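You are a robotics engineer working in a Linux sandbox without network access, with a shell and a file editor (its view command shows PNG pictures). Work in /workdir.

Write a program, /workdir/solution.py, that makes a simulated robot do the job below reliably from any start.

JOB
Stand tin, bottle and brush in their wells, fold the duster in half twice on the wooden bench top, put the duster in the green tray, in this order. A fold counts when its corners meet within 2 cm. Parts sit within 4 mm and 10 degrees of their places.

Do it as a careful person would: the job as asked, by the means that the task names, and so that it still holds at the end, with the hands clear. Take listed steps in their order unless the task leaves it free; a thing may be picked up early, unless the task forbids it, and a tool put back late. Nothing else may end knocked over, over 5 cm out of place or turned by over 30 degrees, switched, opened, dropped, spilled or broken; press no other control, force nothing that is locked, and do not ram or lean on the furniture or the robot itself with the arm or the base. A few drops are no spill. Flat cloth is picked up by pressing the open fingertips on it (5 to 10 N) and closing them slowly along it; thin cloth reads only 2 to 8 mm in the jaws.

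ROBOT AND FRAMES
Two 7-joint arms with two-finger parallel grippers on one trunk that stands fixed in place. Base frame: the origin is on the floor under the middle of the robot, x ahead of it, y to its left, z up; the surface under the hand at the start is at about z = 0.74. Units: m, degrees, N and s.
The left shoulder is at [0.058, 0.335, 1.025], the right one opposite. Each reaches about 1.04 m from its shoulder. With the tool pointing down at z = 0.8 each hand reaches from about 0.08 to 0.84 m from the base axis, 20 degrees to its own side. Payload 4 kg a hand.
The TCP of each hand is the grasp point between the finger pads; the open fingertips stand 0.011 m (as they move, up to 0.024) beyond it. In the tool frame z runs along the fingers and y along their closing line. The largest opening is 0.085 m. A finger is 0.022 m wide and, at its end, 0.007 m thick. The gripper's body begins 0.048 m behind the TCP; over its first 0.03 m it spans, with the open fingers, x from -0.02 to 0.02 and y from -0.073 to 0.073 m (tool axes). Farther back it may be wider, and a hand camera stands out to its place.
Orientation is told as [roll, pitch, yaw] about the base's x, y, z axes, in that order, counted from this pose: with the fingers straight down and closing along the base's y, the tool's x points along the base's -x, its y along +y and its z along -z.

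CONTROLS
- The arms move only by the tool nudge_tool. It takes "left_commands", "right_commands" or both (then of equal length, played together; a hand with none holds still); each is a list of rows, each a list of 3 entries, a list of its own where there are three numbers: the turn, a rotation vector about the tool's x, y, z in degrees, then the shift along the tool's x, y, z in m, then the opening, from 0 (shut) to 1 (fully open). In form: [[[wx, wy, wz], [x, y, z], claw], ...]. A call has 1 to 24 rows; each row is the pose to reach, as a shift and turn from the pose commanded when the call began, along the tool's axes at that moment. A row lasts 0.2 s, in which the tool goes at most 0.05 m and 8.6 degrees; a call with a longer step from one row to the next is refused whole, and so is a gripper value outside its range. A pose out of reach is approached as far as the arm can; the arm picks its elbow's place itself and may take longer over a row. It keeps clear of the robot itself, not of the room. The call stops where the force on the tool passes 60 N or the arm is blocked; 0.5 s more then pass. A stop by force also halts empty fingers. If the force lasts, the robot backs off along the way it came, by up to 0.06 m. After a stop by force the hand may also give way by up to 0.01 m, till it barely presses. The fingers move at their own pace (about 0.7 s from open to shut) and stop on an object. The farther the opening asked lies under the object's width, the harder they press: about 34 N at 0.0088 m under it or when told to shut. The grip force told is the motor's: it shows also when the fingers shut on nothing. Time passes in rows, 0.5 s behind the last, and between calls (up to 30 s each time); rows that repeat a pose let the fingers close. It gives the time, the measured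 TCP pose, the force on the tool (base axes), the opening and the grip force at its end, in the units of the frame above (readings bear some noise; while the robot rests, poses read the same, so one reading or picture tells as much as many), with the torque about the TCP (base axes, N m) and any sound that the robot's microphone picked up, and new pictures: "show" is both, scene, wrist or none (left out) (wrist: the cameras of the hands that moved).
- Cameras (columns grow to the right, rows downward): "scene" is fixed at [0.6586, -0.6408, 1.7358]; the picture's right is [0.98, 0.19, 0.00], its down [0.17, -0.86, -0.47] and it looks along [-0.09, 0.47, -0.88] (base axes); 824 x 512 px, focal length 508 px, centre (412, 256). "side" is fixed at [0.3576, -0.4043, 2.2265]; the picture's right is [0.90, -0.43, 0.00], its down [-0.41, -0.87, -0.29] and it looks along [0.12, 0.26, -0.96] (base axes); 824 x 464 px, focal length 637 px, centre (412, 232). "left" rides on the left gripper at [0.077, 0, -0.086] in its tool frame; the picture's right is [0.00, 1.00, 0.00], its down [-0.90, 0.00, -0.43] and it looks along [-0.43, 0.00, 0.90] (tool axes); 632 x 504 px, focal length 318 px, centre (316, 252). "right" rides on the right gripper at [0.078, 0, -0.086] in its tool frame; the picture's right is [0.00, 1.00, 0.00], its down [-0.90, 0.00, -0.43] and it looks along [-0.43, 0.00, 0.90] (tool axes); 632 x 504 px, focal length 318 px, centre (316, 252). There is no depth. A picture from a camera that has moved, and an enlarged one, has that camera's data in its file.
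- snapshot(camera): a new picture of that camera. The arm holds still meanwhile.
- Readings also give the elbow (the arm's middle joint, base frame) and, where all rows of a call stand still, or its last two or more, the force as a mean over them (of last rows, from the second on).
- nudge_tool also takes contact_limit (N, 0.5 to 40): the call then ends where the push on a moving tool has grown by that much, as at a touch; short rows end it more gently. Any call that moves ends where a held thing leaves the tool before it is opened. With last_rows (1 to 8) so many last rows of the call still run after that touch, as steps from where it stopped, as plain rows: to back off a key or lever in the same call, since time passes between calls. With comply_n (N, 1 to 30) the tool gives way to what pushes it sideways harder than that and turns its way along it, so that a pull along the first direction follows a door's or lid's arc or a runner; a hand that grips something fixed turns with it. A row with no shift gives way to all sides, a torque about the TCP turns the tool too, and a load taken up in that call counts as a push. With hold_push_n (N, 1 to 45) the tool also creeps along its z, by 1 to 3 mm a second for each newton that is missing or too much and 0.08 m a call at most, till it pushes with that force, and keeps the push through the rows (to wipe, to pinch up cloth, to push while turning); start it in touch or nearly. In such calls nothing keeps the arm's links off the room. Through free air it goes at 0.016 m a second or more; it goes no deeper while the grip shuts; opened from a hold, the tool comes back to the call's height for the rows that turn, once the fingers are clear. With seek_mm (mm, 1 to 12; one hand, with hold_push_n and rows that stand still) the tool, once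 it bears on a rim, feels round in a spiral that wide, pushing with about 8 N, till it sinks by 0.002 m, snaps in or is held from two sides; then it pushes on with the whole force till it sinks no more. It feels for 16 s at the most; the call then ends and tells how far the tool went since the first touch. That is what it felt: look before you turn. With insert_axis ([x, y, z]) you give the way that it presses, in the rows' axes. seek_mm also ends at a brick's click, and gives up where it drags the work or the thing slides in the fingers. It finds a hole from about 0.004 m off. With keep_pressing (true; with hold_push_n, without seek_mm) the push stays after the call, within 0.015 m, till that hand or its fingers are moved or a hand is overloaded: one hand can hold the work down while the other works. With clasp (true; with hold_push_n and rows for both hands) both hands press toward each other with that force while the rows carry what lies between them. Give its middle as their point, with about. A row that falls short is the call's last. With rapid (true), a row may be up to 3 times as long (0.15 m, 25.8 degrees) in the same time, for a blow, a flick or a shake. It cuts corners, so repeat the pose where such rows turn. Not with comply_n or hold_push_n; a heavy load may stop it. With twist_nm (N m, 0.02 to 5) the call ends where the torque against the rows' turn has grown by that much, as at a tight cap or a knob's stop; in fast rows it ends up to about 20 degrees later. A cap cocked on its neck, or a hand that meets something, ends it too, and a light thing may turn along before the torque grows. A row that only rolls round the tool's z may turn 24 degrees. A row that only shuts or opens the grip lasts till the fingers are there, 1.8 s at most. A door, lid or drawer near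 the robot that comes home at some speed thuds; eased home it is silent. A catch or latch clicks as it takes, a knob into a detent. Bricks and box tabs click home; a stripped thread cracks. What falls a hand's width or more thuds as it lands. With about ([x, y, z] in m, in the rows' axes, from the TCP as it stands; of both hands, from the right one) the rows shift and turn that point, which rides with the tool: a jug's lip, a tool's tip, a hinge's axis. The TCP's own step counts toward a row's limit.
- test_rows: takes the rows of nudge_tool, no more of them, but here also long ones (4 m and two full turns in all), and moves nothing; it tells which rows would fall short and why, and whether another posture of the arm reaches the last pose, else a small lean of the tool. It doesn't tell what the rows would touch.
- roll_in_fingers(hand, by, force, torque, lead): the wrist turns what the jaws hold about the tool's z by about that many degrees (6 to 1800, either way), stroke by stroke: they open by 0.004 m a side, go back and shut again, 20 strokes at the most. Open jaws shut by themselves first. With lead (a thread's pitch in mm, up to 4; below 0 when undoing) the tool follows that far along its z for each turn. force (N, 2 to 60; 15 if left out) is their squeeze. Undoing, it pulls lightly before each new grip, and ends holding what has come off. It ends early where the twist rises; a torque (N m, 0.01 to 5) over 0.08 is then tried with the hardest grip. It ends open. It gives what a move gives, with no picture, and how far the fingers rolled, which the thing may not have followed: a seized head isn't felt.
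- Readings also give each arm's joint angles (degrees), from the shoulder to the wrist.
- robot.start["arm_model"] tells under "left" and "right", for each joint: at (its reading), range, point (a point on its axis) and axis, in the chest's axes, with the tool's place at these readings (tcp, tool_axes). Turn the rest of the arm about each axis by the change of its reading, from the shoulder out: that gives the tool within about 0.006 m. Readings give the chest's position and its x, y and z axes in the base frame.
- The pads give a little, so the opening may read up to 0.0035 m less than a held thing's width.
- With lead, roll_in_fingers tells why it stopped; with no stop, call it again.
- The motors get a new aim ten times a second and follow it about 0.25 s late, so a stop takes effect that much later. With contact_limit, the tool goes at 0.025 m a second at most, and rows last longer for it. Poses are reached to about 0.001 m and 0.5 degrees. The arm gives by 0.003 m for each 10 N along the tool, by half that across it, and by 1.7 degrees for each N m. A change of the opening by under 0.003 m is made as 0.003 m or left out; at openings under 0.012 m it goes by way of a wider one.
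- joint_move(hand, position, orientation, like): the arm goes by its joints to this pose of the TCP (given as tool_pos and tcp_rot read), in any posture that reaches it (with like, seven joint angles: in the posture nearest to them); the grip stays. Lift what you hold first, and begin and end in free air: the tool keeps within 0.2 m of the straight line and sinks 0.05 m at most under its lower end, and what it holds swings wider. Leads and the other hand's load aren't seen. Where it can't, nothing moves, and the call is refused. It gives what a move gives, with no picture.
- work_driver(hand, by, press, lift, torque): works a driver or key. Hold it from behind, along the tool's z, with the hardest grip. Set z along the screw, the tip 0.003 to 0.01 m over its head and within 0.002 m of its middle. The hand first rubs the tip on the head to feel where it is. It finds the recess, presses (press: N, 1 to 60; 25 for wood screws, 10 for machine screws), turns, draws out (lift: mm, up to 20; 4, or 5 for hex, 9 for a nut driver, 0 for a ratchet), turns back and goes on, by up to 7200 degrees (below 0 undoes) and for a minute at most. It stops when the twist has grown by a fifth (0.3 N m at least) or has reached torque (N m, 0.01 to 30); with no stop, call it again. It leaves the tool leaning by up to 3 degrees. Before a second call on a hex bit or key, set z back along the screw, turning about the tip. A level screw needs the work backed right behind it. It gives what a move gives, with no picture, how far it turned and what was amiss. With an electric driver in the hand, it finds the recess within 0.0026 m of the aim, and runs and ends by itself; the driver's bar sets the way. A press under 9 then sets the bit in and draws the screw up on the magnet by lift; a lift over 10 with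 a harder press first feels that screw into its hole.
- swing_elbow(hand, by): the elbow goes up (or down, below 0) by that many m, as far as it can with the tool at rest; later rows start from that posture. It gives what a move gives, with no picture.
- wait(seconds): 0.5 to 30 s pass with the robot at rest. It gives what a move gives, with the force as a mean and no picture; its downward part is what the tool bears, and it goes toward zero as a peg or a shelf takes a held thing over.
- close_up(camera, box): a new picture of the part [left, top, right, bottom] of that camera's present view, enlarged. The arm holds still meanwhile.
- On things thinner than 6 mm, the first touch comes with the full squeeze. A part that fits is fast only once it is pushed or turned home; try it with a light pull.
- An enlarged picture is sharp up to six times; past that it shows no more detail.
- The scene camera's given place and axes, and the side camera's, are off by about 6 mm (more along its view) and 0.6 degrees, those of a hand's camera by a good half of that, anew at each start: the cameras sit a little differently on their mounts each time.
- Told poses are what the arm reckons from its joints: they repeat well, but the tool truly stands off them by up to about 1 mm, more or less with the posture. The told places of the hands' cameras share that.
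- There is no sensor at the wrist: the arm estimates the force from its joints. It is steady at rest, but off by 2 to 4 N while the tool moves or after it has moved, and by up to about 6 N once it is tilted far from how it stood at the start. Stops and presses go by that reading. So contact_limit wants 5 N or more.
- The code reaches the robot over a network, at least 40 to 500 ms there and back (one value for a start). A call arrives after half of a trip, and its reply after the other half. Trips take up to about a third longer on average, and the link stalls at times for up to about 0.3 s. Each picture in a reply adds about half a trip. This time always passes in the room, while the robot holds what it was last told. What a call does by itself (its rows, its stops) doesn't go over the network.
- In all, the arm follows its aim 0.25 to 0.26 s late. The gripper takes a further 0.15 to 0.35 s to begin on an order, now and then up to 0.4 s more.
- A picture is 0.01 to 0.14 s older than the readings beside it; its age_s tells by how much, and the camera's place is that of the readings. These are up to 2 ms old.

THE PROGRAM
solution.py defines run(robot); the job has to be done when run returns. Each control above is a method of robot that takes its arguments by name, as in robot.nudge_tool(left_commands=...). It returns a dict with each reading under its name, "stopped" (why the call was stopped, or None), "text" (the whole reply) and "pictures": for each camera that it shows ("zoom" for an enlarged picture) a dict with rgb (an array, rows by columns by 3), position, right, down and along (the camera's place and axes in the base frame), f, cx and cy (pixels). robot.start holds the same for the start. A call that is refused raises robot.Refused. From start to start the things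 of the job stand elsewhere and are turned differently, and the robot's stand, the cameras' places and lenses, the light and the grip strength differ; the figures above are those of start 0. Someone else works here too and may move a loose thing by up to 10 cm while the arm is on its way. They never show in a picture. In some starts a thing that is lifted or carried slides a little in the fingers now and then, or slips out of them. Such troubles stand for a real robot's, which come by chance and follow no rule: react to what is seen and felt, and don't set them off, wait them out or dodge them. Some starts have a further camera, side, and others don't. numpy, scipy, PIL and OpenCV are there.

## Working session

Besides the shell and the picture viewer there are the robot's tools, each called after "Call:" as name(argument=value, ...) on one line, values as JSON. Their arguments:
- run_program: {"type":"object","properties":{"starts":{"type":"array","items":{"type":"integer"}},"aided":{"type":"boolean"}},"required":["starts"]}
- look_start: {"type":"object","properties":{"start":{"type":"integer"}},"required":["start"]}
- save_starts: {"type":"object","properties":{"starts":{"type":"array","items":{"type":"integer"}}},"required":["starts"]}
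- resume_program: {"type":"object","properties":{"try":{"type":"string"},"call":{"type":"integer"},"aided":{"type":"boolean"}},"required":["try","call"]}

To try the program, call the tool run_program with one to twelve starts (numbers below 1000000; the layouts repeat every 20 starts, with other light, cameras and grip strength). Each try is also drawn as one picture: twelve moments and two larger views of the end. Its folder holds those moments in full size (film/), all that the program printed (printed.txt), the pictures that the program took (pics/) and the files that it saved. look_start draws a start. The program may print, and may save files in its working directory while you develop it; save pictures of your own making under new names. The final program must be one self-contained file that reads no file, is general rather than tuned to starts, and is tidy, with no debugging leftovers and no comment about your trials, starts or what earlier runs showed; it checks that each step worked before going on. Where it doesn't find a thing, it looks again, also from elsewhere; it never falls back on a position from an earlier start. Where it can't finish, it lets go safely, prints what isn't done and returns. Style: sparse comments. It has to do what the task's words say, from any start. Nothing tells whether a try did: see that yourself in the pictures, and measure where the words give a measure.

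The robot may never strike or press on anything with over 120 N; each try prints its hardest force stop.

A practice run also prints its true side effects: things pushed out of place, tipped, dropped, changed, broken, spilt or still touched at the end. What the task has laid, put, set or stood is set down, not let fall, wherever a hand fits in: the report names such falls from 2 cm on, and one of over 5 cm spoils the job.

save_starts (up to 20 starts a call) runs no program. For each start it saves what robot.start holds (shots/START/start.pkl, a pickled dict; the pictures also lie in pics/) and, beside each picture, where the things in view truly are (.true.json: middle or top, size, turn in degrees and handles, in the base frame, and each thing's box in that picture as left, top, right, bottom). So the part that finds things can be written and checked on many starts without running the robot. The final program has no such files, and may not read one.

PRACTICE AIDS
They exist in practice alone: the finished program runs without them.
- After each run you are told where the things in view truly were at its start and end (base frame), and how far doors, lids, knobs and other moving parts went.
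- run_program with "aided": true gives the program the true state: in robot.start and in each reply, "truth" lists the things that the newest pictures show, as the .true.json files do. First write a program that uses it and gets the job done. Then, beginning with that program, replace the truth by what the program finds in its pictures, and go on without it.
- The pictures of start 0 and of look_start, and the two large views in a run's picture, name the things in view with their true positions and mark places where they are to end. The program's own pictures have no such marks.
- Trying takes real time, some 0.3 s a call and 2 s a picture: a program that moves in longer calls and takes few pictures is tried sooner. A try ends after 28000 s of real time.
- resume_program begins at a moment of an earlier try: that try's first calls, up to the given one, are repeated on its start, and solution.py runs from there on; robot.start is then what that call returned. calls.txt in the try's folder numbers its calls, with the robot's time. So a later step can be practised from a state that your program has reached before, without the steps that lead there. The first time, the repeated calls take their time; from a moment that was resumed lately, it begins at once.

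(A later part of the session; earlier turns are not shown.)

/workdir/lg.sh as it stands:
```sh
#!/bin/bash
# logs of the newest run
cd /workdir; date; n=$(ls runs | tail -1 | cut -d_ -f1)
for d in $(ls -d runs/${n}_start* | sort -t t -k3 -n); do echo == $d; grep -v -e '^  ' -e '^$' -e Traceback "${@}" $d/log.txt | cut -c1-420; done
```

```bash
cd /workdir; ./lg.sh -e 'take True' -e 'let go seated' -e 'folds 0' -e ' touch ' | cut -c1-210
```

```text
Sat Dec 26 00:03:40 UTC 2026
== runs/039_start200
102s pinch w2.4/2.4 top36
110s laid tilt[12. 12.] turn90 w2.4/2.4 top20 0-3(-6 2 1) 1-2(-2 0 2) len 319 317
118s seen [157.9 319.7] 0.98 yaw-0 folds 1 top4 0-3(-7 2 1) 1-2(-2 1 2) len 318 317
141s pinch w2.9/6.4 top33 0-3(-9 -2 2) 1-2(-2 1 2) len 281 284
152s shut w4.8/6.4 top37 0-3(-9 -2 2) 1-2(-1 -2 2) len 254 254
163s laid tilt[15. 35.] turn-10 w4.0/6.4 top29 MAX 16 0-3(-14 -4 1) 1-2(-7 -11 -2) 3-2(2 1 2)
172s seen [165.6 166. ] 0.94 yaw-13 folds 2 top22 MAX 15 0-3(-13 -4 1) 1-2(-7 -11 -2) 3-2(1 1 2)
181s seen [165.6 165.4] 0.94 yaw-13 folds 2 top22 MAX 15 0-3(-13 -4 1) 1-2(-7 -11 -2) 3-2(1 1 2)
189s shut w84.8/4.0 top22 MAX 14 0-3(-13 -5 1) 1-2(-7 -11 -2) 3-2(1 0 2)
198s laid tilt[32. 32.] turn2 w84.8/4.0 top24 MAX 11 0-3(-9 -5 1) 1-2(-2 -5 -1) 3-2(1 -1 3)
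203s seen [167.  165.8] 0.96 yaw-0 folds 2 intray [-3.3  0.3] 87 top24 MAX 12 0-3(-10 -6 1) 1-2(-2 -5 -1) 3-2(1 0 3)
end
== runs/039_start202
104s pinch w2.4/2.4 top38
112s laid tilt[12. 12.] turn90 w2.4/2.4 top21 0-3(-7 2 1) 1-2(-2 0 1) len 319 317
120s seen [159.1 320.1] 0.97 yaw-0 folds 1 top8 0-3(-7 2 1) 1-2(-2 1 1) len 318 317
142s pinch w3.6/4.4 top36 0-3(-7 1 1) 1-2(-2 1 1) len 280 280
150s laid tilt[ 5. 20.] turn0 w4.0/4.8 top29 MAX 20 0-3(-12 -4 1) 1-2(-5 -13 -1) 3-2(6 3 3)
158s seen [160.1 162.2] 0.97 yaw-4 folds 2 top23 MAX 20 0-3(-11 -2 1) 1-2(-7 -13 -1) 3-2(5 2 3)
166s seen [161.5 162.3] 0.97 yaw-3 folds 2 top23 MAX 20 0-3(-11 -2 1) 1-2(-7 -13 -1) 3-2(5 2 3)
173s shut w85.2/4.0 top23 MAX 19 0-3(-11 -3 1) 1-2(-7 -13 -1) 3-2(5 1 3)
180s laid tilt[32. 32.] turn-5 w85.2/3.6 top21 MAX 11 0-3(-7 0 1) 1-2(-2 -6 -1) 3-2(6 0 3)
185s seen [164.3 164.6] 0.97 yaw-6 folds 2 intray [-1.5 -1.6] 85 top20 MAX 10 0-3(-6 0 1) 1-2(-2 -6 -1) 3-2(5 0 3)
end
== runs/039_start205
OFF 22s right 586 0 [ 494. -284.  824.] -123 [16. 25.] [ 46  59 -16  61  20  32  -8] stopped in row 5 (right hand): the held thing left the tool; stopped in row 5 (right hand): the held thing left the tool; the
27s tin let go NOT SEATED w60.4 inhand[ 24.6 -35.  190.1] tilt3 z0 well[ 35.4 656. ]
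104s brush let go NOT SEATED w31.5 inhand[  1.4  -0.5 110.9] tilt0 z4 well[-78.4 138.1]
120s unwind left
Stopped: row 1 steps farther than a row can; nothing moved. Not done: stand the brush in its well, fold the duster twice, put the duster in the tray
end
== runs/039_start206
129s pinch w2.5/2.5 top37
137s laid tilt[12. 12.] turn90 w2.5/2.5 top20 0-3(-8 2 1) 1-2(-1 0 2) len 319 317
146s seen [157.4 317.8] 0.98 yaw1 folds 1 top3 0-3(-7 2 1) 1-2(-2 -1 2) len 318 315
172s pinch w2.5/2.5 top31 0-3(-18 -12 0) 1-2(-2 -1 2) len 284 295
183s UNPINCH w40.1/39.5 top17 0-3(-18 -13 0) 1-2(-3 2 1) len 299 314
189s seen [161.  315.6] 0.95 yaw-0 folds 1 top17 0-3(-18 -13 0) 1-2(-3 2 1) len 299 314
202s MOVED
208s seen [159.8 315.3] 0.96 yaw-0 folds 1 top17 0-3(-18 -13 0) 1-2(-3 2 1) len 299 314
235s pinch w4.0/3.2 top32 0-3(-21 -16 0) 1-2(-1 -2 2) len 274 288
252s shut w4.0/2.5 top36 0-3(-20 -14 0) 1-2(-1 -1 2) len 244 258
261s laid tilt[15. 35.] turn-10 w4.0/2.5 top32 MAX 113 0-3(-105 -30 1) 1-2(-92 -36 0) 3-2(15 1 0)
270s seen [188.8 206.1] 0.76 yaw-12 folds None top30 MAX 114 0-3(-105 -29 2) 1-2(-91 -36 0) 3-2(16 2 0)
Stopped: the duster does not lie neatly. Not done: fold the duster twice, put the duster in the tray
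end
== runs/039_start210
86s brush let go NOT SEATED w31.6 inhand[  0.6  -1.1 107.2] tilt0 z4 well[ -2.4 159.4]
153s pinch w2.4/2.4 top37
161s laid tilt[12. 12.] turn90 w2.4/2.4 top21 0-3(-8 2 1) 1-2(-3 0 2) len 319 317
169s seen [159.4 320.7] 0.98 yaw-0 folds 1 top9 0-3(-8 2 1) 1-2(-3 0 2) len 319 317
194s pinch w3.5/4.3 top36 0-3(-7 2 1) 1-2(-1 0 2) len 282 280
202s laid tilt[15. 35.] turn-20 w3.5/4.3 top28 MAX 14 0-3(-9 1 1) 1-2(-7 -8 -1) 3-2(4 0 3)
214s seen [161.8 162.7] 0.96 yaw-21 folds 2 top15 MAX 13 0-3(-8 1 1) 1-2(-6 -8 -1) 3-2(4 0 3)
221s seen [161.6 162.7] 0.96 yaw-21 folds 2 top15 MAX 13 0-3(-8 1 1) 1-2(-6 -8 -1) 3-2(4 0 3)
229s shut w85.3/3.5 top16 MAX 13 0-3(-9 1 1) 1-2(-6 -8 -1) 3-2(4 -1 3)
243s laid tilt[32. 32.] turn244 w85.3/3.5 top25 MAX 30 0-3(-28 -12 0) 1-2(-8 1 2) 3-2(4 13 0)
249s seen [171.6 165.9] 0.94 yaw-22 folds 2 intray [-7.5  1.6] 95 top22 MAX 30 0-3(-28 -11 0) 1-2(-7 1 2) 3-2(5 13 0)
end
== runs/039_start213
OFF 21s left 468 102 [ 642. -210.  823.] 167 [21. -5.] [  27   59   24   59    2   70 -104] stopped in row 5 (left hand): the held thing left the tool;  stopped in row 5 (left hand): the held thing left the too
25s tin let go NOT SEATED w60.5 inhand[  7.4  -0.4 175.3] tilt0 z0 well[ 23.4 504.2]
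126s pinch w2.5/2.5 top38
135s laid tilt[12. 12.] turn90 w2.5/2.5 top23 0-3(-10 1 1) 1-2(-5 1 2) len 318 318
143s seen [159.9 322.1] 0.97 yaw-0 folds 1 top13 0-3(-9 1 1) 1-2(-5 0 2) len 319 318
169s pinch w6.5/4.3 top34 0-3(-10 -1 2) 1-2(-3 0 2) len 281 282
178s laid tilt[15. 35.] turn-10 w6.5/4.7 top24 MAX 12 0-3(-12 -2 1) 1-2(-4 -6 -1) 3-2(4 1 3)
187s seen [164. 162.] 0.96 yaw-10 folds 2 top23 MAX 12 0-3(-12 -1 1) 1-2(-5 -6 -1) 3-2(3 1 3)
198s seen [163.7 161.7] 0.96 yaw-10 folds 2 top23 MAX 12 0-3(-12 -1 1) 1-2(-5 -6 -1) 3-2(3 1 3)
209s shut w85.3/3.6 top22 MAX 13 0-3(-13 -1 1) 1-2(-5 -6 -1) 3-2(4 0 3)
224s laid tilt[24. 24.] turn259 w85.3/3.2 top25 MAX 16 0-3(-14 -7 0) 1-2(-1 4 2) 3-2(0 4 -1)
231s seen [165.2 165.8] 0.96 yaw-9 folds 2 intray [3.7 2.8] 90 top25 MAX 16 0-3(-14 -7 0) 1-2(0 5 2) 3-2(0 5 -1)
end
== runs/039_start215
44s tin let go NOT SEATED w60.5 inhand[-13.6  -0.4 135.8] tilt0 z4 well[-153.    18.3]
150s pinch w2.3/2.3 top37
159s laid tilt[12. 12.] turn90 w2.3/2.3 top21 0-3(-8 2 1) 1-2(-4 0 2) len 319 317
168s seen [158.3 321.2] 0.98 yaw0 folds 1 top11 0-3(-8 2 1) 1-2(-3 -1 2) len 319 316
196s pinch w2.9/5.6 top33 0-3(-7 1 1) 1-2(-2 -2 2) len 285 282
213s shut w4.0/5.2 top47 0-3(-7 1 1) 1-2(-2 -2 2) len 263 260
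224s laid tilt[ 5. 20.] turn0 w4.0/5.6 top39 MAX 14 0-3(-11 -2 1) 1-2(-2 -7 -1) 3-2(7 3 3)
232s seen [162.2 163. ] 0.96 yaw-11 folds 2 top18 MAX 13 0-3(-11 -2 1) 1-2(-2 -6 -1) 3-2(7 3 3)
246s shut w85.1/4.0 top19 MAX 12 0-3(-10 -3 1) 1-2(-3 -7 -1) 3-2(6 0 3)
254s laid tilt[24. 24.] turn16 w85.1/4.0 top27 MAX 10 0-3(-8 -4 1) 1-2(0 -5 -1) 3-2(6 2 3)
261s seen [165.7 165.2] 0.96 yaw17 folds 2 intray [-4.2  3.3] 88 top20 MAX 9 0-3(-7 -5 1) 1-2(0 -5 -1) 3-2(6 1 3)
end
== runs/039_start216
121s pinch w2.3/2.3 top37
131s laid tilt[12. 12.] turn90 w2.3/2.3 top21 0-3(-7 3 1) 1-2(-2 1 1) len 319 317
139s seen [157.8 320. ] 0.98 yaw0 folds 1 top4 0-3(-6 3 1) 1-2(-2 1 1) len 319 317
165s pinch w4.2/6.8 top35 0-3(-6 2 1) 1-2(-1 1 1) len 285 284
176s laid tilt[15. 35.] turn-20 w4.6/4.6 top28 MAX 15 0-3(-15 0 0) 1-2(-5 -7 -1) 3-2(5 -1 3)
187s seen [163.9 164. ] 0.95 yaw-23 folds 2 top18 MAX 14 0-3(-14 0 0) 1-2(-4 -7 -1) 3-2(5 -1 3)
199s unwind right
210s shut w85.1/3.4 top18 MAX 15 0-3(-15 0 0) 1-2(-4 -6 -1) 3-2(6 -1 3)
220s laid tilt[32. 32.] turn-7 w85.1/3.4 top22 MAX 9 0-3(-9 -2 1) 1-2(-2 -5 -1) 3-2(4 -1 3)
226s seen [165.6 165. ] 0.96 yaw-7 folds 2 intray [-0.7  4.8] 88 top22 MAX 9 0-3(-9 -2 1) 1-2(-2 -5 -1) 3-2(4 -1 3)
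end
== runs/039_start218
64s unwind right
106s pinch w2.3/2.3 top37
114s laid tilt[12. 12.] turn90 w2.3/2.3 top21 0-3(-8 1 1) 1-2(-2 0 2) len 318 317
121s seen [158.7 319.8] 0.97 yaw0 folds 1 top10 0-3(-9 0 1) 1-2(-2 0 2) len 317 317
147s pinch w2.9/5.9 top32 0-3(-7 1 1) 1-2(-2 0 1) len 282 281
153s shut w4.3/5.9 top37 0-3(-7 1 1) 1-2(-1 0 2) len 259 258
162s laid tilt[15. 35.] turn-10 w4.3/5.9 top29 MAX 16 0-3(-12 -2 1) 1-2(-7 -9 -2) 3-2(5 0 2)
170s seen [161.3 164.8] 0.96 yaw-16 folds 2 top20 MAX 16 0-3(-13 -2 1) 1-2(-7 -9 -2) 3-2(6 0 2)
182s unwind right
189s seen [161.3 163.7] 0.96 yaw-16 folds 2 top20 MAX 16 0-3(-13 -2 1) 1-2(-7 -9 -2) 3-2(6 0 2)
196s shut w85.1/4.0 top21 MAX 14 0-3(-12 -2 1) 1-2(-7 -9 -2) 3-2(5 -2 2)
211s laid tilt[16. 16.] turn150 w85.1/4.0 top25 MAX 78 0-3(-24 40 -1) 1-2(-3 9 9) 3-2(51 33 1)
217s seen [167.7 169.6] 0.93 yaw-24 folds 2 intray [-3.6  6.7] 98 top24 MAX 79 0-3(-28 40 -1) 1-2(-2 10 3) 3-2(56 34 1)
end
== runs/039_start227
134s pinch w2.3/2.3 top38
142s laid tilt[12. 12.] turn90 w2.3/2.3 top21 0-3(-8 1 1) 1-2(-1 -1 2) len 319 317
151s seen [159.9 321.1] 0.97 yaw-0 folds 1 top11 0-3(-9 1 1) 1-2(-1 0 2) len 318 317
175s pinch w3.6/4.0 top36 0-3(-8 0 1) 1-2(-1 0 2) len 278 278
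185s laid tilt[15. 35.] turn-20 w4.0/4.0 top24 MAX 13 0-3(-12 -1 1) 1-2(-4 -6 -1) 3-2(6 1 3)
194s seen [163.2 163.5] 0.96 yaw-21 folds 2 top18 MAX 13 0-3(-11 1 1) 1-2(-4 -6 -1) 3-2(6 2 3)
206s shut w85.2/3.6 top18 MAX 12 0-3(-11 -1 1) 1-2(-4 -6 -1) 3-2(5 1 3)
215s laid tilt[24. 24.] turn28 w85.2/3.6 top21 MAX 8 0-3(-6 -5 1) 1-2(1 -5 -1) 3-2(3 1 3)
222s seen [165.3 165.7] 0.96 yaw27 folds 2 intray [-1.  1.] 86 top19 MAX 9 0-3(-6 -6 1) 1-2(1 -5 -1) 3-2(3 1 3)
end
== runs/039_start228
113s pinch w2.3/2.3 top38
121s laid tilt[12. 12.] turn90 w2.3/2.3 top21 0-3(-8 2 1) 1-2(-2 0 2) len 319 317
129s seen [159.4 319.7] 0.97 yaw-0 folds 1 top7 0-3(-8 2 1) 1-2(-2 0 2) len 319 317
157s pinch w2.3/4.7 top36 0-3(-11 -5 2) 1-2(-1 0 2) len 275 280
169s shut w2.3/4.7 top35 0-3(-12 -5 2) 1-2(-1 1 1) len 254 260
OFF 181s left 35 0 [410.  45. 774.] 150 [-1. 18.] [ 30  50 -22  92  33  61 -38] stopped in row 17 (left hand): the arm was blocked (arm near right hand out of reach, approached as far as the arm can: row 17 (ro
OFF 181s right 36 1 [297. 102. 770.] -210 [35. 20.] [  33   99  -92  120  134  116 -172] stopped in row 17 (left hand): the arm was blocked (arm near right hand out of reach, approached as far as the arm can: r
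181s laid tilt[15. 35.] turn-30 w2.7/4.3 top29 MAX 17 0-3(-10 1 1) 1-2(-3 -12 -1) 3-2(9 0 3)
OFF 182s left 14 0 [417.  57. 776.] 150 [-1. 18.] [ 31  50 -22  91  33  61 -39] None left hand out of reach, approached as far as the arm can: row 1 (row 1: the arm would meet the other arm; short by 0.008 m an
OFF 182s right 7 0 [304. 116. 779.] -210 [35. 20.] [  33   98  -92  123  132  116 -175] None left hand out of reach, approached as far as the arm can: row 1 (row 1: the arm would meet the other arm; short by 0.
OFF 186s left 72 0 [417.  43. 869.] 150 [-1. 18.] [ 11  72 -75  88  68  94 -64] None right hand out of reach, approached as far as the arm can: row 2 (row 2: joint 6, 7 at its end (1 is at the shoulder); short 
OFF 186s right 85 0 [279. 101. 863.] -210 [35. 20.] [  33   97  -93  124  131  118 -175] None right hand out of reach, approached as far as the arm can: row 2 (row 2: joint 6, 7 at its end (1 is at the shoulder
OFF 187s left 315 38 [ 345.  150. 1090.] 180 [10.  0.] [ 11  72 -75  88  68  94 -64] None right hand out of reach, approached as far as the arm can: row 1 (row 1: the arm would meet the other arm; short by 0.03
OFF 187s right 701 41 [ 330. -550. 1000.] -200 [0. 0.] [  33   97  -93  124  131  118 -175] None right hand out of reach, approached as far as the arm can: row 1 (row 1: the arm would meet the other arm; short 
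193s unwind left
OFF 194s left 152 10 [ 345.  150. 1090.] 180 [10.  0.] [ 1 -1 -4 98  0 83 -5] None right hand out of reach, approached as far as the arm can: row 5 (row 5: joint 6, 7 at its end (1 is at the shoulder); short by
OFF 194s right 603 36 [ 330. -550. 1000.] -200 [0. 0.] [  25   80 -110  129  102  117 -175] None right hand out of reach, approached as far as the arm can: row 5 (row 5: joint 6, 7 at its end (1 is at the shoul
194s seen [162.7 167.6] 0.95 yaw-29 folds 2 top25 MAX 16 0-3(-10 0 1) 1-2(-1 -12 -1) 3-2(8 0 3)
201s seen [160.4 163.7] 0.96 yaw-29 folds 2 top25 MAX 16 0-3(-10 0 1) 1-2(-1 -12 -1) 3-2(8 0 3)
211s shut w84.6/3.5 top26 MAX 13 0-3(-11 0 1) 1-2(0 -12 -2) 3-2(8 -3 2)
226s laid tilt[32. 32.] turn213 w84.6/3.1 top35 MAX 16 0-3(-14 7 0) 1-2(1 8 2) 3-2(4 5 -2)
232s seen [163.9 169.8] 0.95 yaw40 folds 2 intray [ 3.7 -1.7] 94 top34 MAX 16 0-3(-14 7 0) 1-2(1 7 2) 3-2(4 5 -2)
end
== runs/039_start229
OFF 26s right 640 3 [ 613. -408.  823.] -118 [10. 20.] [ 31  63 -41  52  39  53  -4] stopped in row 5 (right hand): the held thing left the tool; stopped in row 5 (right hand): the held thing left the tool; the
30s tin let go NOT SEATED w60.5 inhand[  2.  -42.5 208.4] tilt0 z0 well[-56.5 691.3]
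148s pinch w2.0/2.4 top37
157s laid tilt[12. 12.] turn90 w2.0/2.4 top21 0-3(-8 1 0) 1-2(-4 0 2) len 319 318
165s seen [159.  322.6] 0.97 yaw0 folds 1 top13 0-3(-8 1 0) 1-2(-4 1 2) len 318 318
193s pinch w3.1/3.7 top34 0-3(-12 -3 0) 1-2(-2 -1 2) len 279 281
200s shut w3.7/3.7 top39 0-3(-12 -3 0) 1-2(-2 -1 2) len 249 251
211s laid tilt[15. 35.] turn-30 w4.4/4.1 top32 MAX 25 0-3(-18 4 -4) 1-2(-7 -8 -1) 3-2(-6 4 3)
220s seen [178.1 163.9] 0.92 yaw-33 folds 2 top21 MAX 26 0-3(-17 4 -4) 1-2(-8 -8 -1) 3-2(-7 5 3)
232s shut w85.3/3.7 top21 MAX 25 0-3(-17 4 -4) 1-2(-7 -7 -1) 3-2(-7 3 3)
242s laid tilt[16. 16.] turn17 w85.3/3.7 top39 MAX 22 0-3(-13 -8 -4) 1-2(-1 -6 -1) 3-2(-5 -4 3)
248s seen [178.9 167.2] 0.92 yaw15 folds 2 intray [-0.2 -1.1] 92 top26 MAX 22 0-3(-13 -10 -4) 1-2(-1 -6 -1) 3-2(-5 -3 3)
end
```

```bash
cd /workdir; ls; wc -l dev/*.py; cat mkd.sh lg.sh
```

```text
__pycache__
bundle.pkl
dev
ds.py
dump.py
lay.py
ld.py
lg.sh
mk.sh
mkd.sh
mkres.py
mont.py
mounts.pkl
pad0.pkl
pics
rep.sh
rl.sh
rr.sh
runs
shots
show.sh
solution.py
start0
t1.py
t10.py
t11.py
t12.py
t13.py
t14.py
t15.py
t16.py
t17.py
t18.py
t19.py
t2.py
t20.py
t21.py
t22.py
t23.py
t3.py
t4.py
t5.py
t6.py
t7.py
t8.py
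t9.py
tools.py
v
   113 dev/base.py
   287 dev/c.py
   183 dev/c_corner.py
   249 dev/c_direct0.py
   185 dev/c_old.py
   162 dev/c_tent0.py
   145 dev/c_tent1.py
   178 dev/c_tent2.py
   242 dev/c_tent3.py
   252 dev/c_tent4.py
    65 dev/d.py
    25 dev/e1.py
    38 dev/e10.py
    39 dev/e11.py
    28 dev/e12.py
    30 dev/e13.py
    19 dev/e2.py
    41 dev/e3.py
    39 dev/e4.py
    40 dev/e5.py
    27 dev/e6.py
    23 dev/e7.py
    17 dev/e8.py
    26 dev/e9.py
   267 dev/f.py
   421 dev/j.py
   404 dev/j_old.py
   145 dev/m.py
     8 dev/r1.py
     8 dev/r2.py
    22 dev/r3.py
     9 dev/r4.py
     8 dev/r5.py
    15 dev/res.py
   121 dev/v.py
   119 dev/x.py
    21 dev/x1.py
    35 dev/z.py
  4056 total
#!/bin/bash
cd /workdir; ./mk.sh dev/m.py dev/v.py dev/f.py dev/j.py dev/c.py dev/z.py "$@"
#!/bin/bash
# logs of the newest run
cd /workdir; date; n=$(ls runs | tail -1 | cut -d_ -f1)
for d in $(ls -d runs/${n}_start* | sort -t t -k3 -n); do echo == $d; grep -v -e '^  ' -e '^$' -e Traceback "${@}" $d/log.txt | cut -c1-420; done
```

```bash
cd /workdir; cat dev/m.py
```

```text
from functools import cached_property
from itertools import product

import cv2
import numpy as np
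from scipy.ndimage import binary_fill_holes, binary_opening, label
from scipy.optimize import least_squares, minimize
from scipy.spatial.transform import Rotation

X, Y, Z = np.eye(3)
DOWN = np.diag([-1.0, 1.0, -1.0])
HANDS = ('left', 'right')
SIGN = {'left': 1, 'right': -1}
JAWS = 0.085
BENCH = 0.74
SIDE = 0.315
ONE_RIDGE, TWO_RIDGES = 0.0012, 0.0034
SAFE = 0.89
HOVER = 0.1
TOP_SIZE = np.array([0.472, 0.848])


def unit(v):
    v = np.asarray(v, float)
    return v / np.linalg.norm(v)


def heading(degrees):
    return np.array([np.cos(np.radians(degrees)), np.sin(np.radians(degrees)), 0.0])


def bearing(v):
    return float(np.degrees(np.arctan2(v[1], v[0])))


def wrap(degrees, period=360):
    return (degrees + period / 2) % period - period / 2


def at(p, z):
    return np.array([p[0], p[1], z], float)


def spin(rotvec):
    return Rotation.from_rotvec(rotvec, degrees=True).as_matrix()


def azimuth(hand, p):
    return bearing(np.asarray(p) - [0.06, 0.33 * SIGN[hand], 0])


class Pose:
    """A hand's place, its yaw, the lean of its fingers (degrees, toward a level direction) and its opening."""
    FIELDS = ('p', 'yaw', 'lean', 'gap')

    def __init__(self, p, yaw, lean=(0, 0, 0), gap=JAWS):
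        self.p, self.yaw, self.lean, self.gap = np.array(p, float), yaw, np.array(lean, float), gap

    def but(self, **changes):
        return Pose(**{**{k: getattr(self, k) for k in self.FIELDS}, **changes})

    def moved(self, shift):
        return self.but(p=self.p + shift)

    def backed(self, distance):
        return self.moved(-distance * self.axes[:, 2])

    def toward(self, other, t):
        return Pose(*(getattr(self, k) * (1 - t) + getattr(other, k) * t for k in self.FIELDS))

    @cached_property
    def axes(self):
        return spin(np.cross(self.lean, Z)) @ spin(Z * self.yaw) @ DOWN


class Arms:
    def __init__(self, robot):
        self.robot = robot
        self.state = dict(robot.start)
        self.gap = {h: JAWS if self.state[h + '_gripper_force'] < 5 else 0.0 for h in HANDS}

    def call(self, name, **arguments):
        reply = getattr(self.robot, name)(**arguments)
        self.state.update(reply)
        return reply

    def width(self, hand):
        return self.state[hand + '_width']

    def pose(self, hand):
        p = np.array(self.state[hand + '_tool_pos'])
        axes = Rotation.from_euler('xyz', self.state[hand + '_tcp_rot'], degrees=True).as_matrix() @ DOWN
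        level = at(axes[:, 2], 0)
        size = np.linalg.norm(level)
        lean = level / max(size, 1e-9) * np.degrees(np.arctan2(size, -axes[2, 2]))
        yaw = bearing(-(spin(np.cross(lean, Z)).T @ axes)[:, 0])
        rough = azimuth(hand, p) + SIGN[hand] * (180 - self.state[hand + '_joint angles'][6])
        return Pose(p, rough + wrap(yaw - rough), lean, self.gap[hand])

    def is_at(self, hand, pose):
        now = self.pose(hand)
        return np.linalg.norm(now.p - pose.p) < 0.01 and np.linalg.norm(now.axes - pose.axes) < 0.1

    def trace(self, start, poses, step=0.045, turn=8.0):
        rows = []
        for end in poses:
            angle = abs(end.yaw - start.yaw) + np.linalg.norm(end.lean - start.lean)
            count = max(1, int(np.ceil(max(np.linalg.norm(end.p - start.p) / step, angle / turn))))
            rows += [start.toward(end, (i + 1) / count) for i in range(count)]
            start = end
        return rows

    def commands(self, hand, rows):
        now = self.pose(hand)
        back = now.axes.T
        return [[Rotation.from_matrix(back @ row.axes).as_rotvec(degrees=True).tolist(),
                 (back @ (row.p - now.p)).tolist(), float(np.clip(row.gap / JAWS, 0, 1))] for row in rows]

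    def play(self, tracks, **options):
        count = max(map(len, tracks.values()))
        tracks = {h: rows + rows[-1:] * (count - len(rows)) for h, rows in tracks.items()}
        for first in range(0, count, 24):
            part = {h: rows[first:first + 24] for h, rows in tracks.items()}
            commands = {h + '_commands': self.commands(h, rows) for h, rows in part.items()}
            self.gap.update({h: rows[-1].gap for h, rows in part.items()})
            stopped = self.call('nudge_tool', **commands, **options)['stopped']
            if stopped:
                return stopped
        return None

    def move(self, hand, *poses, step=0.045, turn=8.0, **options):
        return self.play({hand: self.trace(self.pose(hand), poses, step, turn)}, **options)

    def move_both(self, *pairs, step=0.045):
        tracks = {h: [] for h in HANDS}
        last = {h: self.pose(h) for h in HANDS}
        for pair in pairs:
            count = max(len(self.trace(last[h], [pair[h]], step)) for h in HANDS)
            for h in HANDS:
                tracks[h] += [last[h].toward(pair[h], (i + 1) / count) for i in range(count)]
            last = pair
        return self.play(tracks)

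    def snap(self, camera):
        return self.call('snapshot', camera=camera)['pictures'][camera]
```

```bash
cd /workdir; cat dev/c.py
```

```text
# Ways down to a line: distance ahead of it, height over it, share of the final tilt.
FIRST_FOLD = (0.21, 0.163, 0), (0.17, 0.118, 0.3), (0.042, 0.01, 1), (0.028, 0, 1), (0, 0, 1)
SECOND_FOLD = (0.26, 0.152, 1), (0.165, 0.112, 1), (0.042, 0.01, 1), (0.028, 0, 1), (0, 0, 1)
INTO_TRAY = (0.19, 0.27, 0), (0.19, 0.148, 0), (0.145, 0.125, 0.4), (0.05, 0.032, 1), (0.015, 0.032, 1), (0, 0, 1)


class Span:
    """The hands on one line of the duster.

    p is the middle between their fingertips and turn the line's bearing from the right hand to the left one. Each
    hand leans toward the other by its splay, and ahead by its tilt; a tilted hand keeps its lower finger on the line.
    """

    def __init__(self, p, turn, half, yaws, splay=(0, 0), tilt=(0, 0), gap=0.0):
        self.p, self.turn, self.half, self.yaws = np.array(p, float), turn, half, yaws
        self.splay, self.tilt, self.gap = splay, np.array(tilt) * np.ones(2), gap

    def but(self, **changes):
        return Span(**{**vars(self), **changes})

    def moved(self, shift):
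        return self.but(p=self.p + shift)

    def raised(self, height):
        return self.but(p=at(self.p, BENCH + height))

    @property
    def ahead(self):
        return heading(self.turn + 90)

    def __getitem__(self, hand):
        index, outward = HANDS.index(hand), heading(self.turn) * SIGN[hand]
        pose = Pose(self.p + outward * self.half, self.turn + self.yaws[index],
                    self.ahead * self.tilt[index] - outward * self.splay[index], self.gap)
        closing = pose.axes[:, 1] * np.sign(pose.axes[:, 1] @ self.ahead)
        return pose.backed(reach(self.gap)).moved(closing * self.gap / 2 * min(self.tilt[index] / 20, 1))

    def drag(self, track):
        """The way down to this line that draws the hanging duster flat ahead of it."""
        return [self.but(tilt=self.tilt * share).moved(self.ahead * far + Z * high) for far, high, share in track]

    def area(self, half, start, end):
        grid = np.stack(np.meshgrid(np.linspace(-half, half, 7), np.linspace(start, end, 7), 0), -1).reshape(-1, 3)
        return self.p + grid @ spin(Z * self.turn).T


class ClothPlans(Stowing):
    """Choosing where the duster is laid and how it gets into the tray."""

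    def is_bare(self, points):
        return self.on_top(points, 0.005).all() and not self.on_tray(points, 0.025).any()

    def room_along(self, hands, way):
        """The least clearance of the hands on a way and as they let go at its end."""
        end = way[-1].but(gap=0.036)
        return min(self.room(h, [span[h] for span in way] + [end[h], end[h].backed(0.045)]) for h in hands)

    def strip_way(self, span):
        x = np.clip(0.55, self.low[0] + 0.22, self.high[0] - 0.17)
        ends = (span.but(p=[x, y, BENCH + 0.006], turn=90, tilt=12) for y in np.arange(-0.2, 0.3, 0.01))
        return max(ends, key=lambda end: self.is_bare(end.area(0.165, 0, 0.2)) - abs(end.p[1] - 0.04)).drag(FIRST_FOLD)

    def entry(self):
        """The bearing, as near as may be to the right, at which the duster can be drawn in over a bare wall."""
        return min((wrap(self.tray.yaw + side) for side in (0, 90, -90)), key=lambda way: abs(wrap(way + 90)))

    def packet_way(self, span):
        """How to lay the twice folded duster so that it lies well for its way into the tray."""
        entry = self.entry() if abs(self.entry() + 90) < 55 else -90
        wanted, options = self.tray.middle - heading(entry) * 0.2, []
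        for x, y, turn in product(np.arange(-0.18, 0.19, 0.03), np.arange(0, 0.3, 0.04), range(-30, 31, 10)):
            end = span.but(p=wanted + [x, y, 0], turn=turn).raised(0.011)
            if self.is_bare(end.area(0.09, -0.06, 0.23)):
                aside = abs(np.cross(heading(entry), [x, y, 0])[2])
                options.append((0.02 * np.hypot(x, y) + 0.03 * aside + 8e-5 * abs(turn - entry - 90), end))
        best, best_way = -0.5, None
        for cost, end in sorted(options, key=lambda option: option[0]):
            if best > -cost:
                break
            ways = [end.but(tilt=tilt).drag(SECOND_FOLD) for tilt in ((15, 35), (15, 25), (5, 20))]
            merit, way = self.best_way(HANDS, ways, lambda way: 2e-4 * (50 - way[-1].tilt.sum()) + cost, best)
            if merit > best:
                scooping, scoop = self.scoop_way(end.p, end.turn)
                if merit + scooping > best:
                    merit += scooping + self.tray_way(scoop[-1], best - merit - scooping)[0]
                    best, best_way = (merit, way) if merit > best else (best, best_way)
        if best_way is None:
            raise Trouble('the top has no room for the second fold')
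        return best_way

    def best_way(self, hands, ways, cost, least=-np.inf):
        """The way with least cost and lack of room, and their sum as a merit, below zero."""
        best = (-np.inf, None)
        for way in sorted(ways, key=cost):
            if max(best[0], least) > -cost(way):
                break
            merit = 3 * min(self.room_along(hands, way) - 0.01, 0) - cost(way)
            best = (merit, way) if merit > best[0] else best
        return best

    def scoop_way(self, spot, turn):
        """The way on which the right hand's lower finger slides under a fold."""
        span = Span(spot, turn, 0, (0, -180), gap=0.04).raised(0.006)
        ways = [span.but(tilt=tilt).drag(((-0.04, 0.08, 1), (-0.035, 0.03, 1), (-0.028, 0, 1), (0, 0, 1)))
                for tilt in (40, 34, 28)]
        return self.best_way(['right'], ways, lambda way: 1e-3 * (40 - way[-1].tilt[1]))

    def tray_end(self, entry, tilt, far):
        return Span(self.tray.middle + heading(entry) * far + Z * 0.009, entry + 90, 0, (0, -180), tilt=tilt)

    def drawn_way(self, span, tilt, far):
        """The way on which the duster trails behind the hand, over the tray's wall and in."""
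        end = self.tray_end(self.entry(), tilt, far)
        outside = end.p + end.ahead * np.clip((span.p - end.p) @ end.ahead - 0.05, 0.14, 0.24)
        points = np.r_[np.linspace(span.p, outside, 6)[1:], np.linspace(outside, end.p + end.ahead * 0.015, 10)[1:]]
        way, tail = [span.moved(span.ahead * 0.003).raised(0.045)], span.p + span.ahead * 0.09
        for point, share in zip(points, np.linspace(0, 1, len(points))):
            tail = point + unit(at(tail - point, 0)) * 0.09
            turn = wrap(bearing(tail - point) - 90) * (1 - share ** 2) + end.turn * share ** 2
            way.append(span.but(p=point, turn=turn, tilt=span.tilt + (tilt - span.tilt) * share).raised(0.045))
        return way + [end]

    def hung_way(self, span, side, flip, tilt, far):
        """The way on which the duster is lifted clear and laid in the tray."""
        end = self.tray_end(self.tray.yaw + side, tilt, far)
        end = end.but(yaws=(0, easy_yaw('right', end.p, end.turn + flip) - end.turn))
        over = span.but(tilt=15)
        return [over.moved(span.ahead * 0.08).raised(0.16), over.raised(0.275)] + end.drag(INTO_TRAY)

    def tray_way(self, span, least=-np.inf):
        span, ends = span.but(gap=0), list(product((32, 24, 16, 8, 0), (0.067, 0.058)))

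        def cost(way):
            hung = way[0].p[2] > BENCH + 0.1
            return 0.015 * hung + 3e-4 * (32 - way[-1].tilt[1]) + 0.067 - np.linalg.norm(at(way[-1].p - self.tray.middle, 0))

        ways = [self.hung_way(span, side, flip, *end) for side, flip, end in product((0, 90, -90), (0, 180), ends)]
        if abs(self.entry() + 90) < 55:
            trailed = np.concatenate([s.area(0.08, 0, 0.15) for s in self.drawn_way(span, *ends[0])])
            if self.clearance(trailed, 0) > 0.01:
                ways += [self.drawn_way(span, *end) for end in ends]
        return self.best_way(['right'], ways, cost, least)


class Folding(ClothPlans):
    """Folding the duster twice and putting it in the tray."""

    def survey_cloth(self, near):
        def outlined(view):
            self.spot_tray(view)
            self.cloth = find_cloth(view, lambda p: self.on_top(p, -0.005), BENCH + 0.002)
            return self.cloth and self.cloth.whole

        def found(view):
            return outlined(view) or self.cloth and (view := self.overlook(self.cloth.centre, 0.4)) and outlined(view)

        if not self.search(near, found):
            raise Trouble('the duster is nowhere to be seen')
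        return self.cloth

    def follow(self, hands, *spans, step=0.02):
        if len(hands) == 2:
            return self.move_both(*spans, step=step)
        return self.move(hands[0], *(span[hands[0]] for span in spans), step=step)

    def come_down(self, span, cloth, sure):
        """Bring both hands just over the duster; tells whether it still lies as it was seen."""
        for hand in sorted(HANDS, key=self.is_parked):
            self.play({hand: self.way(hand, span.raised(0.12)[hand])})
        self.move_both(span.raised(0.05))
        if not (sure or all(cloth.still_lies(self.look(hand), self.on_top) for hand in HANDS)):
            return False
        self.move_both(span)
        return True

    def pinch(self, span, push):
        """Press the open fingertips on the cloth, close them along it and lift it a little."""
        self.play({h: [span[h].backed(-0.0017 * i) for i in (1, 2, 3)] for h in HANDS}, hold_push_n=push)
        self.play({h: [self.pose(h).but(gap=gap) for gap in np.linspace(span.gap, 0, 7)[1:]] for h in HANDS},
                  hold_push_n=push)
        self.play({h: [self.pose(h).backed(0.00017 * push * i) for i in (1, 2, 3)] for h in HANDS})
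        self.move_both(span.but(gap=0).raised(0.022), step=0.012)

    def unpinch(self, span):
        """Smooth a pinched ridge out again."""
        shut = span.but(gap=0).raised(0.007)
        self.move_both(shut, step=0.012)
        self.play({h: [shut[h].backed(-0.0017 * i) for i in (1, 2, 3)] for h in HANDS}, hold_push_n=6)
        self.play({h: [self.pose(h).but(gap=gap) for gap in np.linspace(0.013, span.gap + 0.003, 4)] for h in HANDS},
                  hold_push_n=6)
        self.move_both(span.raised(0.03))

    def shut(self, hand, span):
        self.play({hand: [span.but(gap=span.gap * share / 6)[hand] for share in (5, 4, 3, 2, 1, 0, 0)]})

    def lay(self, hands, way):
        self.follow(hands, way[0], step=0.025)
        self.follow(hands, *way[1:])
        self.release(hands, way[-1])

    def release(self, hands, span):
        span = span.but(gap=0.036)
        self.follow(hands, span.but(gap=0.013), span.but(gap=0.026), span)
        away = {h: span[h].backed(0.045) for h in hands}
        self.play({h: self.trace(self.pose(h), [pose], 0.015) + self.trace(pose, [pose.moved(Z * 0.05)])
                   for h, pose in away.items()})

    def fold_once(self, cloth, sure):
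        """Pinch the middles of two opposite edges, lift the duster by that line and lay it down doubled."""
        left, right = np.mean(cloth.side(3), 0), np.mean(cloth.side(1), 0)
        half = np.linalg.norm(left - right) / 2 - 0.02
        span = Span((left + right) / 2, bearing(left - right), half, (-4, -184), gap=0.04).raised(0.0075)
        if not self.come_down(span, cloth, sure):
            return cloth.centre
        self.pinch(span, 7.5)
        if min(map(self.width, HANDS)) < ONE_RIDGE:
            self.unpinch(span)
            return cloth.centre
        span = span.but(half=SIDE / 2 - 0.02, gap=0, yaws=(0, -180))
        self.move_both(span.raised(0.172), step=0.025)
        way = self.strip_way(span)
        self.lay(HANDS, way)
        return way[-1].p + way[-1].ahead * SIDE / 4

    def fold_again(self, cloth, sure):
        """Pinch both layers at the middles of the long edges, lift the duster and lay it down doubled again."""
        middle = (np.mean(cloth.side(2), 0) + np.mean(cloth.side(0), 0)) / 2
        across = np.cross(unit(cloth.corners[3] - cloth.corners[2]), Z)
        loose, spine = cloth.edge(middle, -across) + across * 0.021, cloth.edge(middle, across) - across * 0.023
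        half = np.linalg.norm(spine - loose) / 2
        span = Span((loose + spine) / 2, bearing(across), half, (180, -180), (10, 20), gap=0.04).raised(0.014)
        held = span.but(half=half + 0.001, gap=0)
        way = self.packet_way(held)
        if not self.come_down(span, cloth, sure):
            return cloth.centre
        self.pinch(span, 15)
        weak = [hand for hand in HANDS if self.width(hand) < TWO_RIDGES]
        if len(weak) == 2:
            self.unpinch(span)
            return cloth.centre
        if weak:
            # The hand that has both layers raises a ridge in both, and the other one grips that.
            self.move_both(held.raised(0.06), held.raised(0.022), step=0.012)
            wide = span.but(gap=0.05).raised(0.019)
            self.follow(weak, wide.but(gap=0.02), wide)
            self.shut(weak[0], wide)
        self.move_both(held.raised(0.172), step=0.025)
        self.lay(HANDS, way)
        return way[-1].p + way[-1].ahead * SIDE / 4

    def put_away(self, cloth, sure):
        """Slide one finger under the second fold, grip it and take the duster into the tray."""
        hand, along = 'right', unit(cloth.corners[2] - cloth.corners[1])
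        inward = np.cross(Z, along)
        scooping, scoop = self.scoop_way(cloth.edge(cloth.centre, -inward) + inward * 0.009, bearing(along))
        merit, way = self.tray_way(scoop[-1])
        if scooping + merit < -0.08:
            raise Trouble('no hand has room to take the duster into the tray')
        self.go(hand, scoop[0][hand])
        if not (sure or cloth.still_lies(self.look(hand), self.on_top)):
            return cloth.centre
        self.follow([hand], *scoop[1:3], step=0.03)
        self.follow([hand], scoop[3], step=0.006)
        self.shut(hand, scoop[3])
        if self.width(hand) < TWO_RIDGES:
            self.release([hand], scoop[3])
            return cloth.centre
        self.lay([hand], way)
        return self.tray.middle

    def in_tray(self, cloth):
        local = self.tray.local(cloth.outline) - self.tray.local(self.tray.middle)
        return abs(local[:, :2]).max() < 0.107

    def duster(self):
        spot, before = self.cloth.centre if self.cloth else None, None
        for _ in range(10):
            cloth = self.survey_cloth(spot)
            if cloth.folds is None:
                raise Trouble('the duster does not lie neatly')
            if cloth.folds == 2 and self.in_tray(cloth):
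                return
            sure = before is not None and abs(cloth.corners - before.corners).max() < 0.006
            spot, before = (self.fold_once, self.fold_again, self.put_away)[cloth.folds](cloth, sure), cloth
        raise Trouble('the duster could not be gripped')
```

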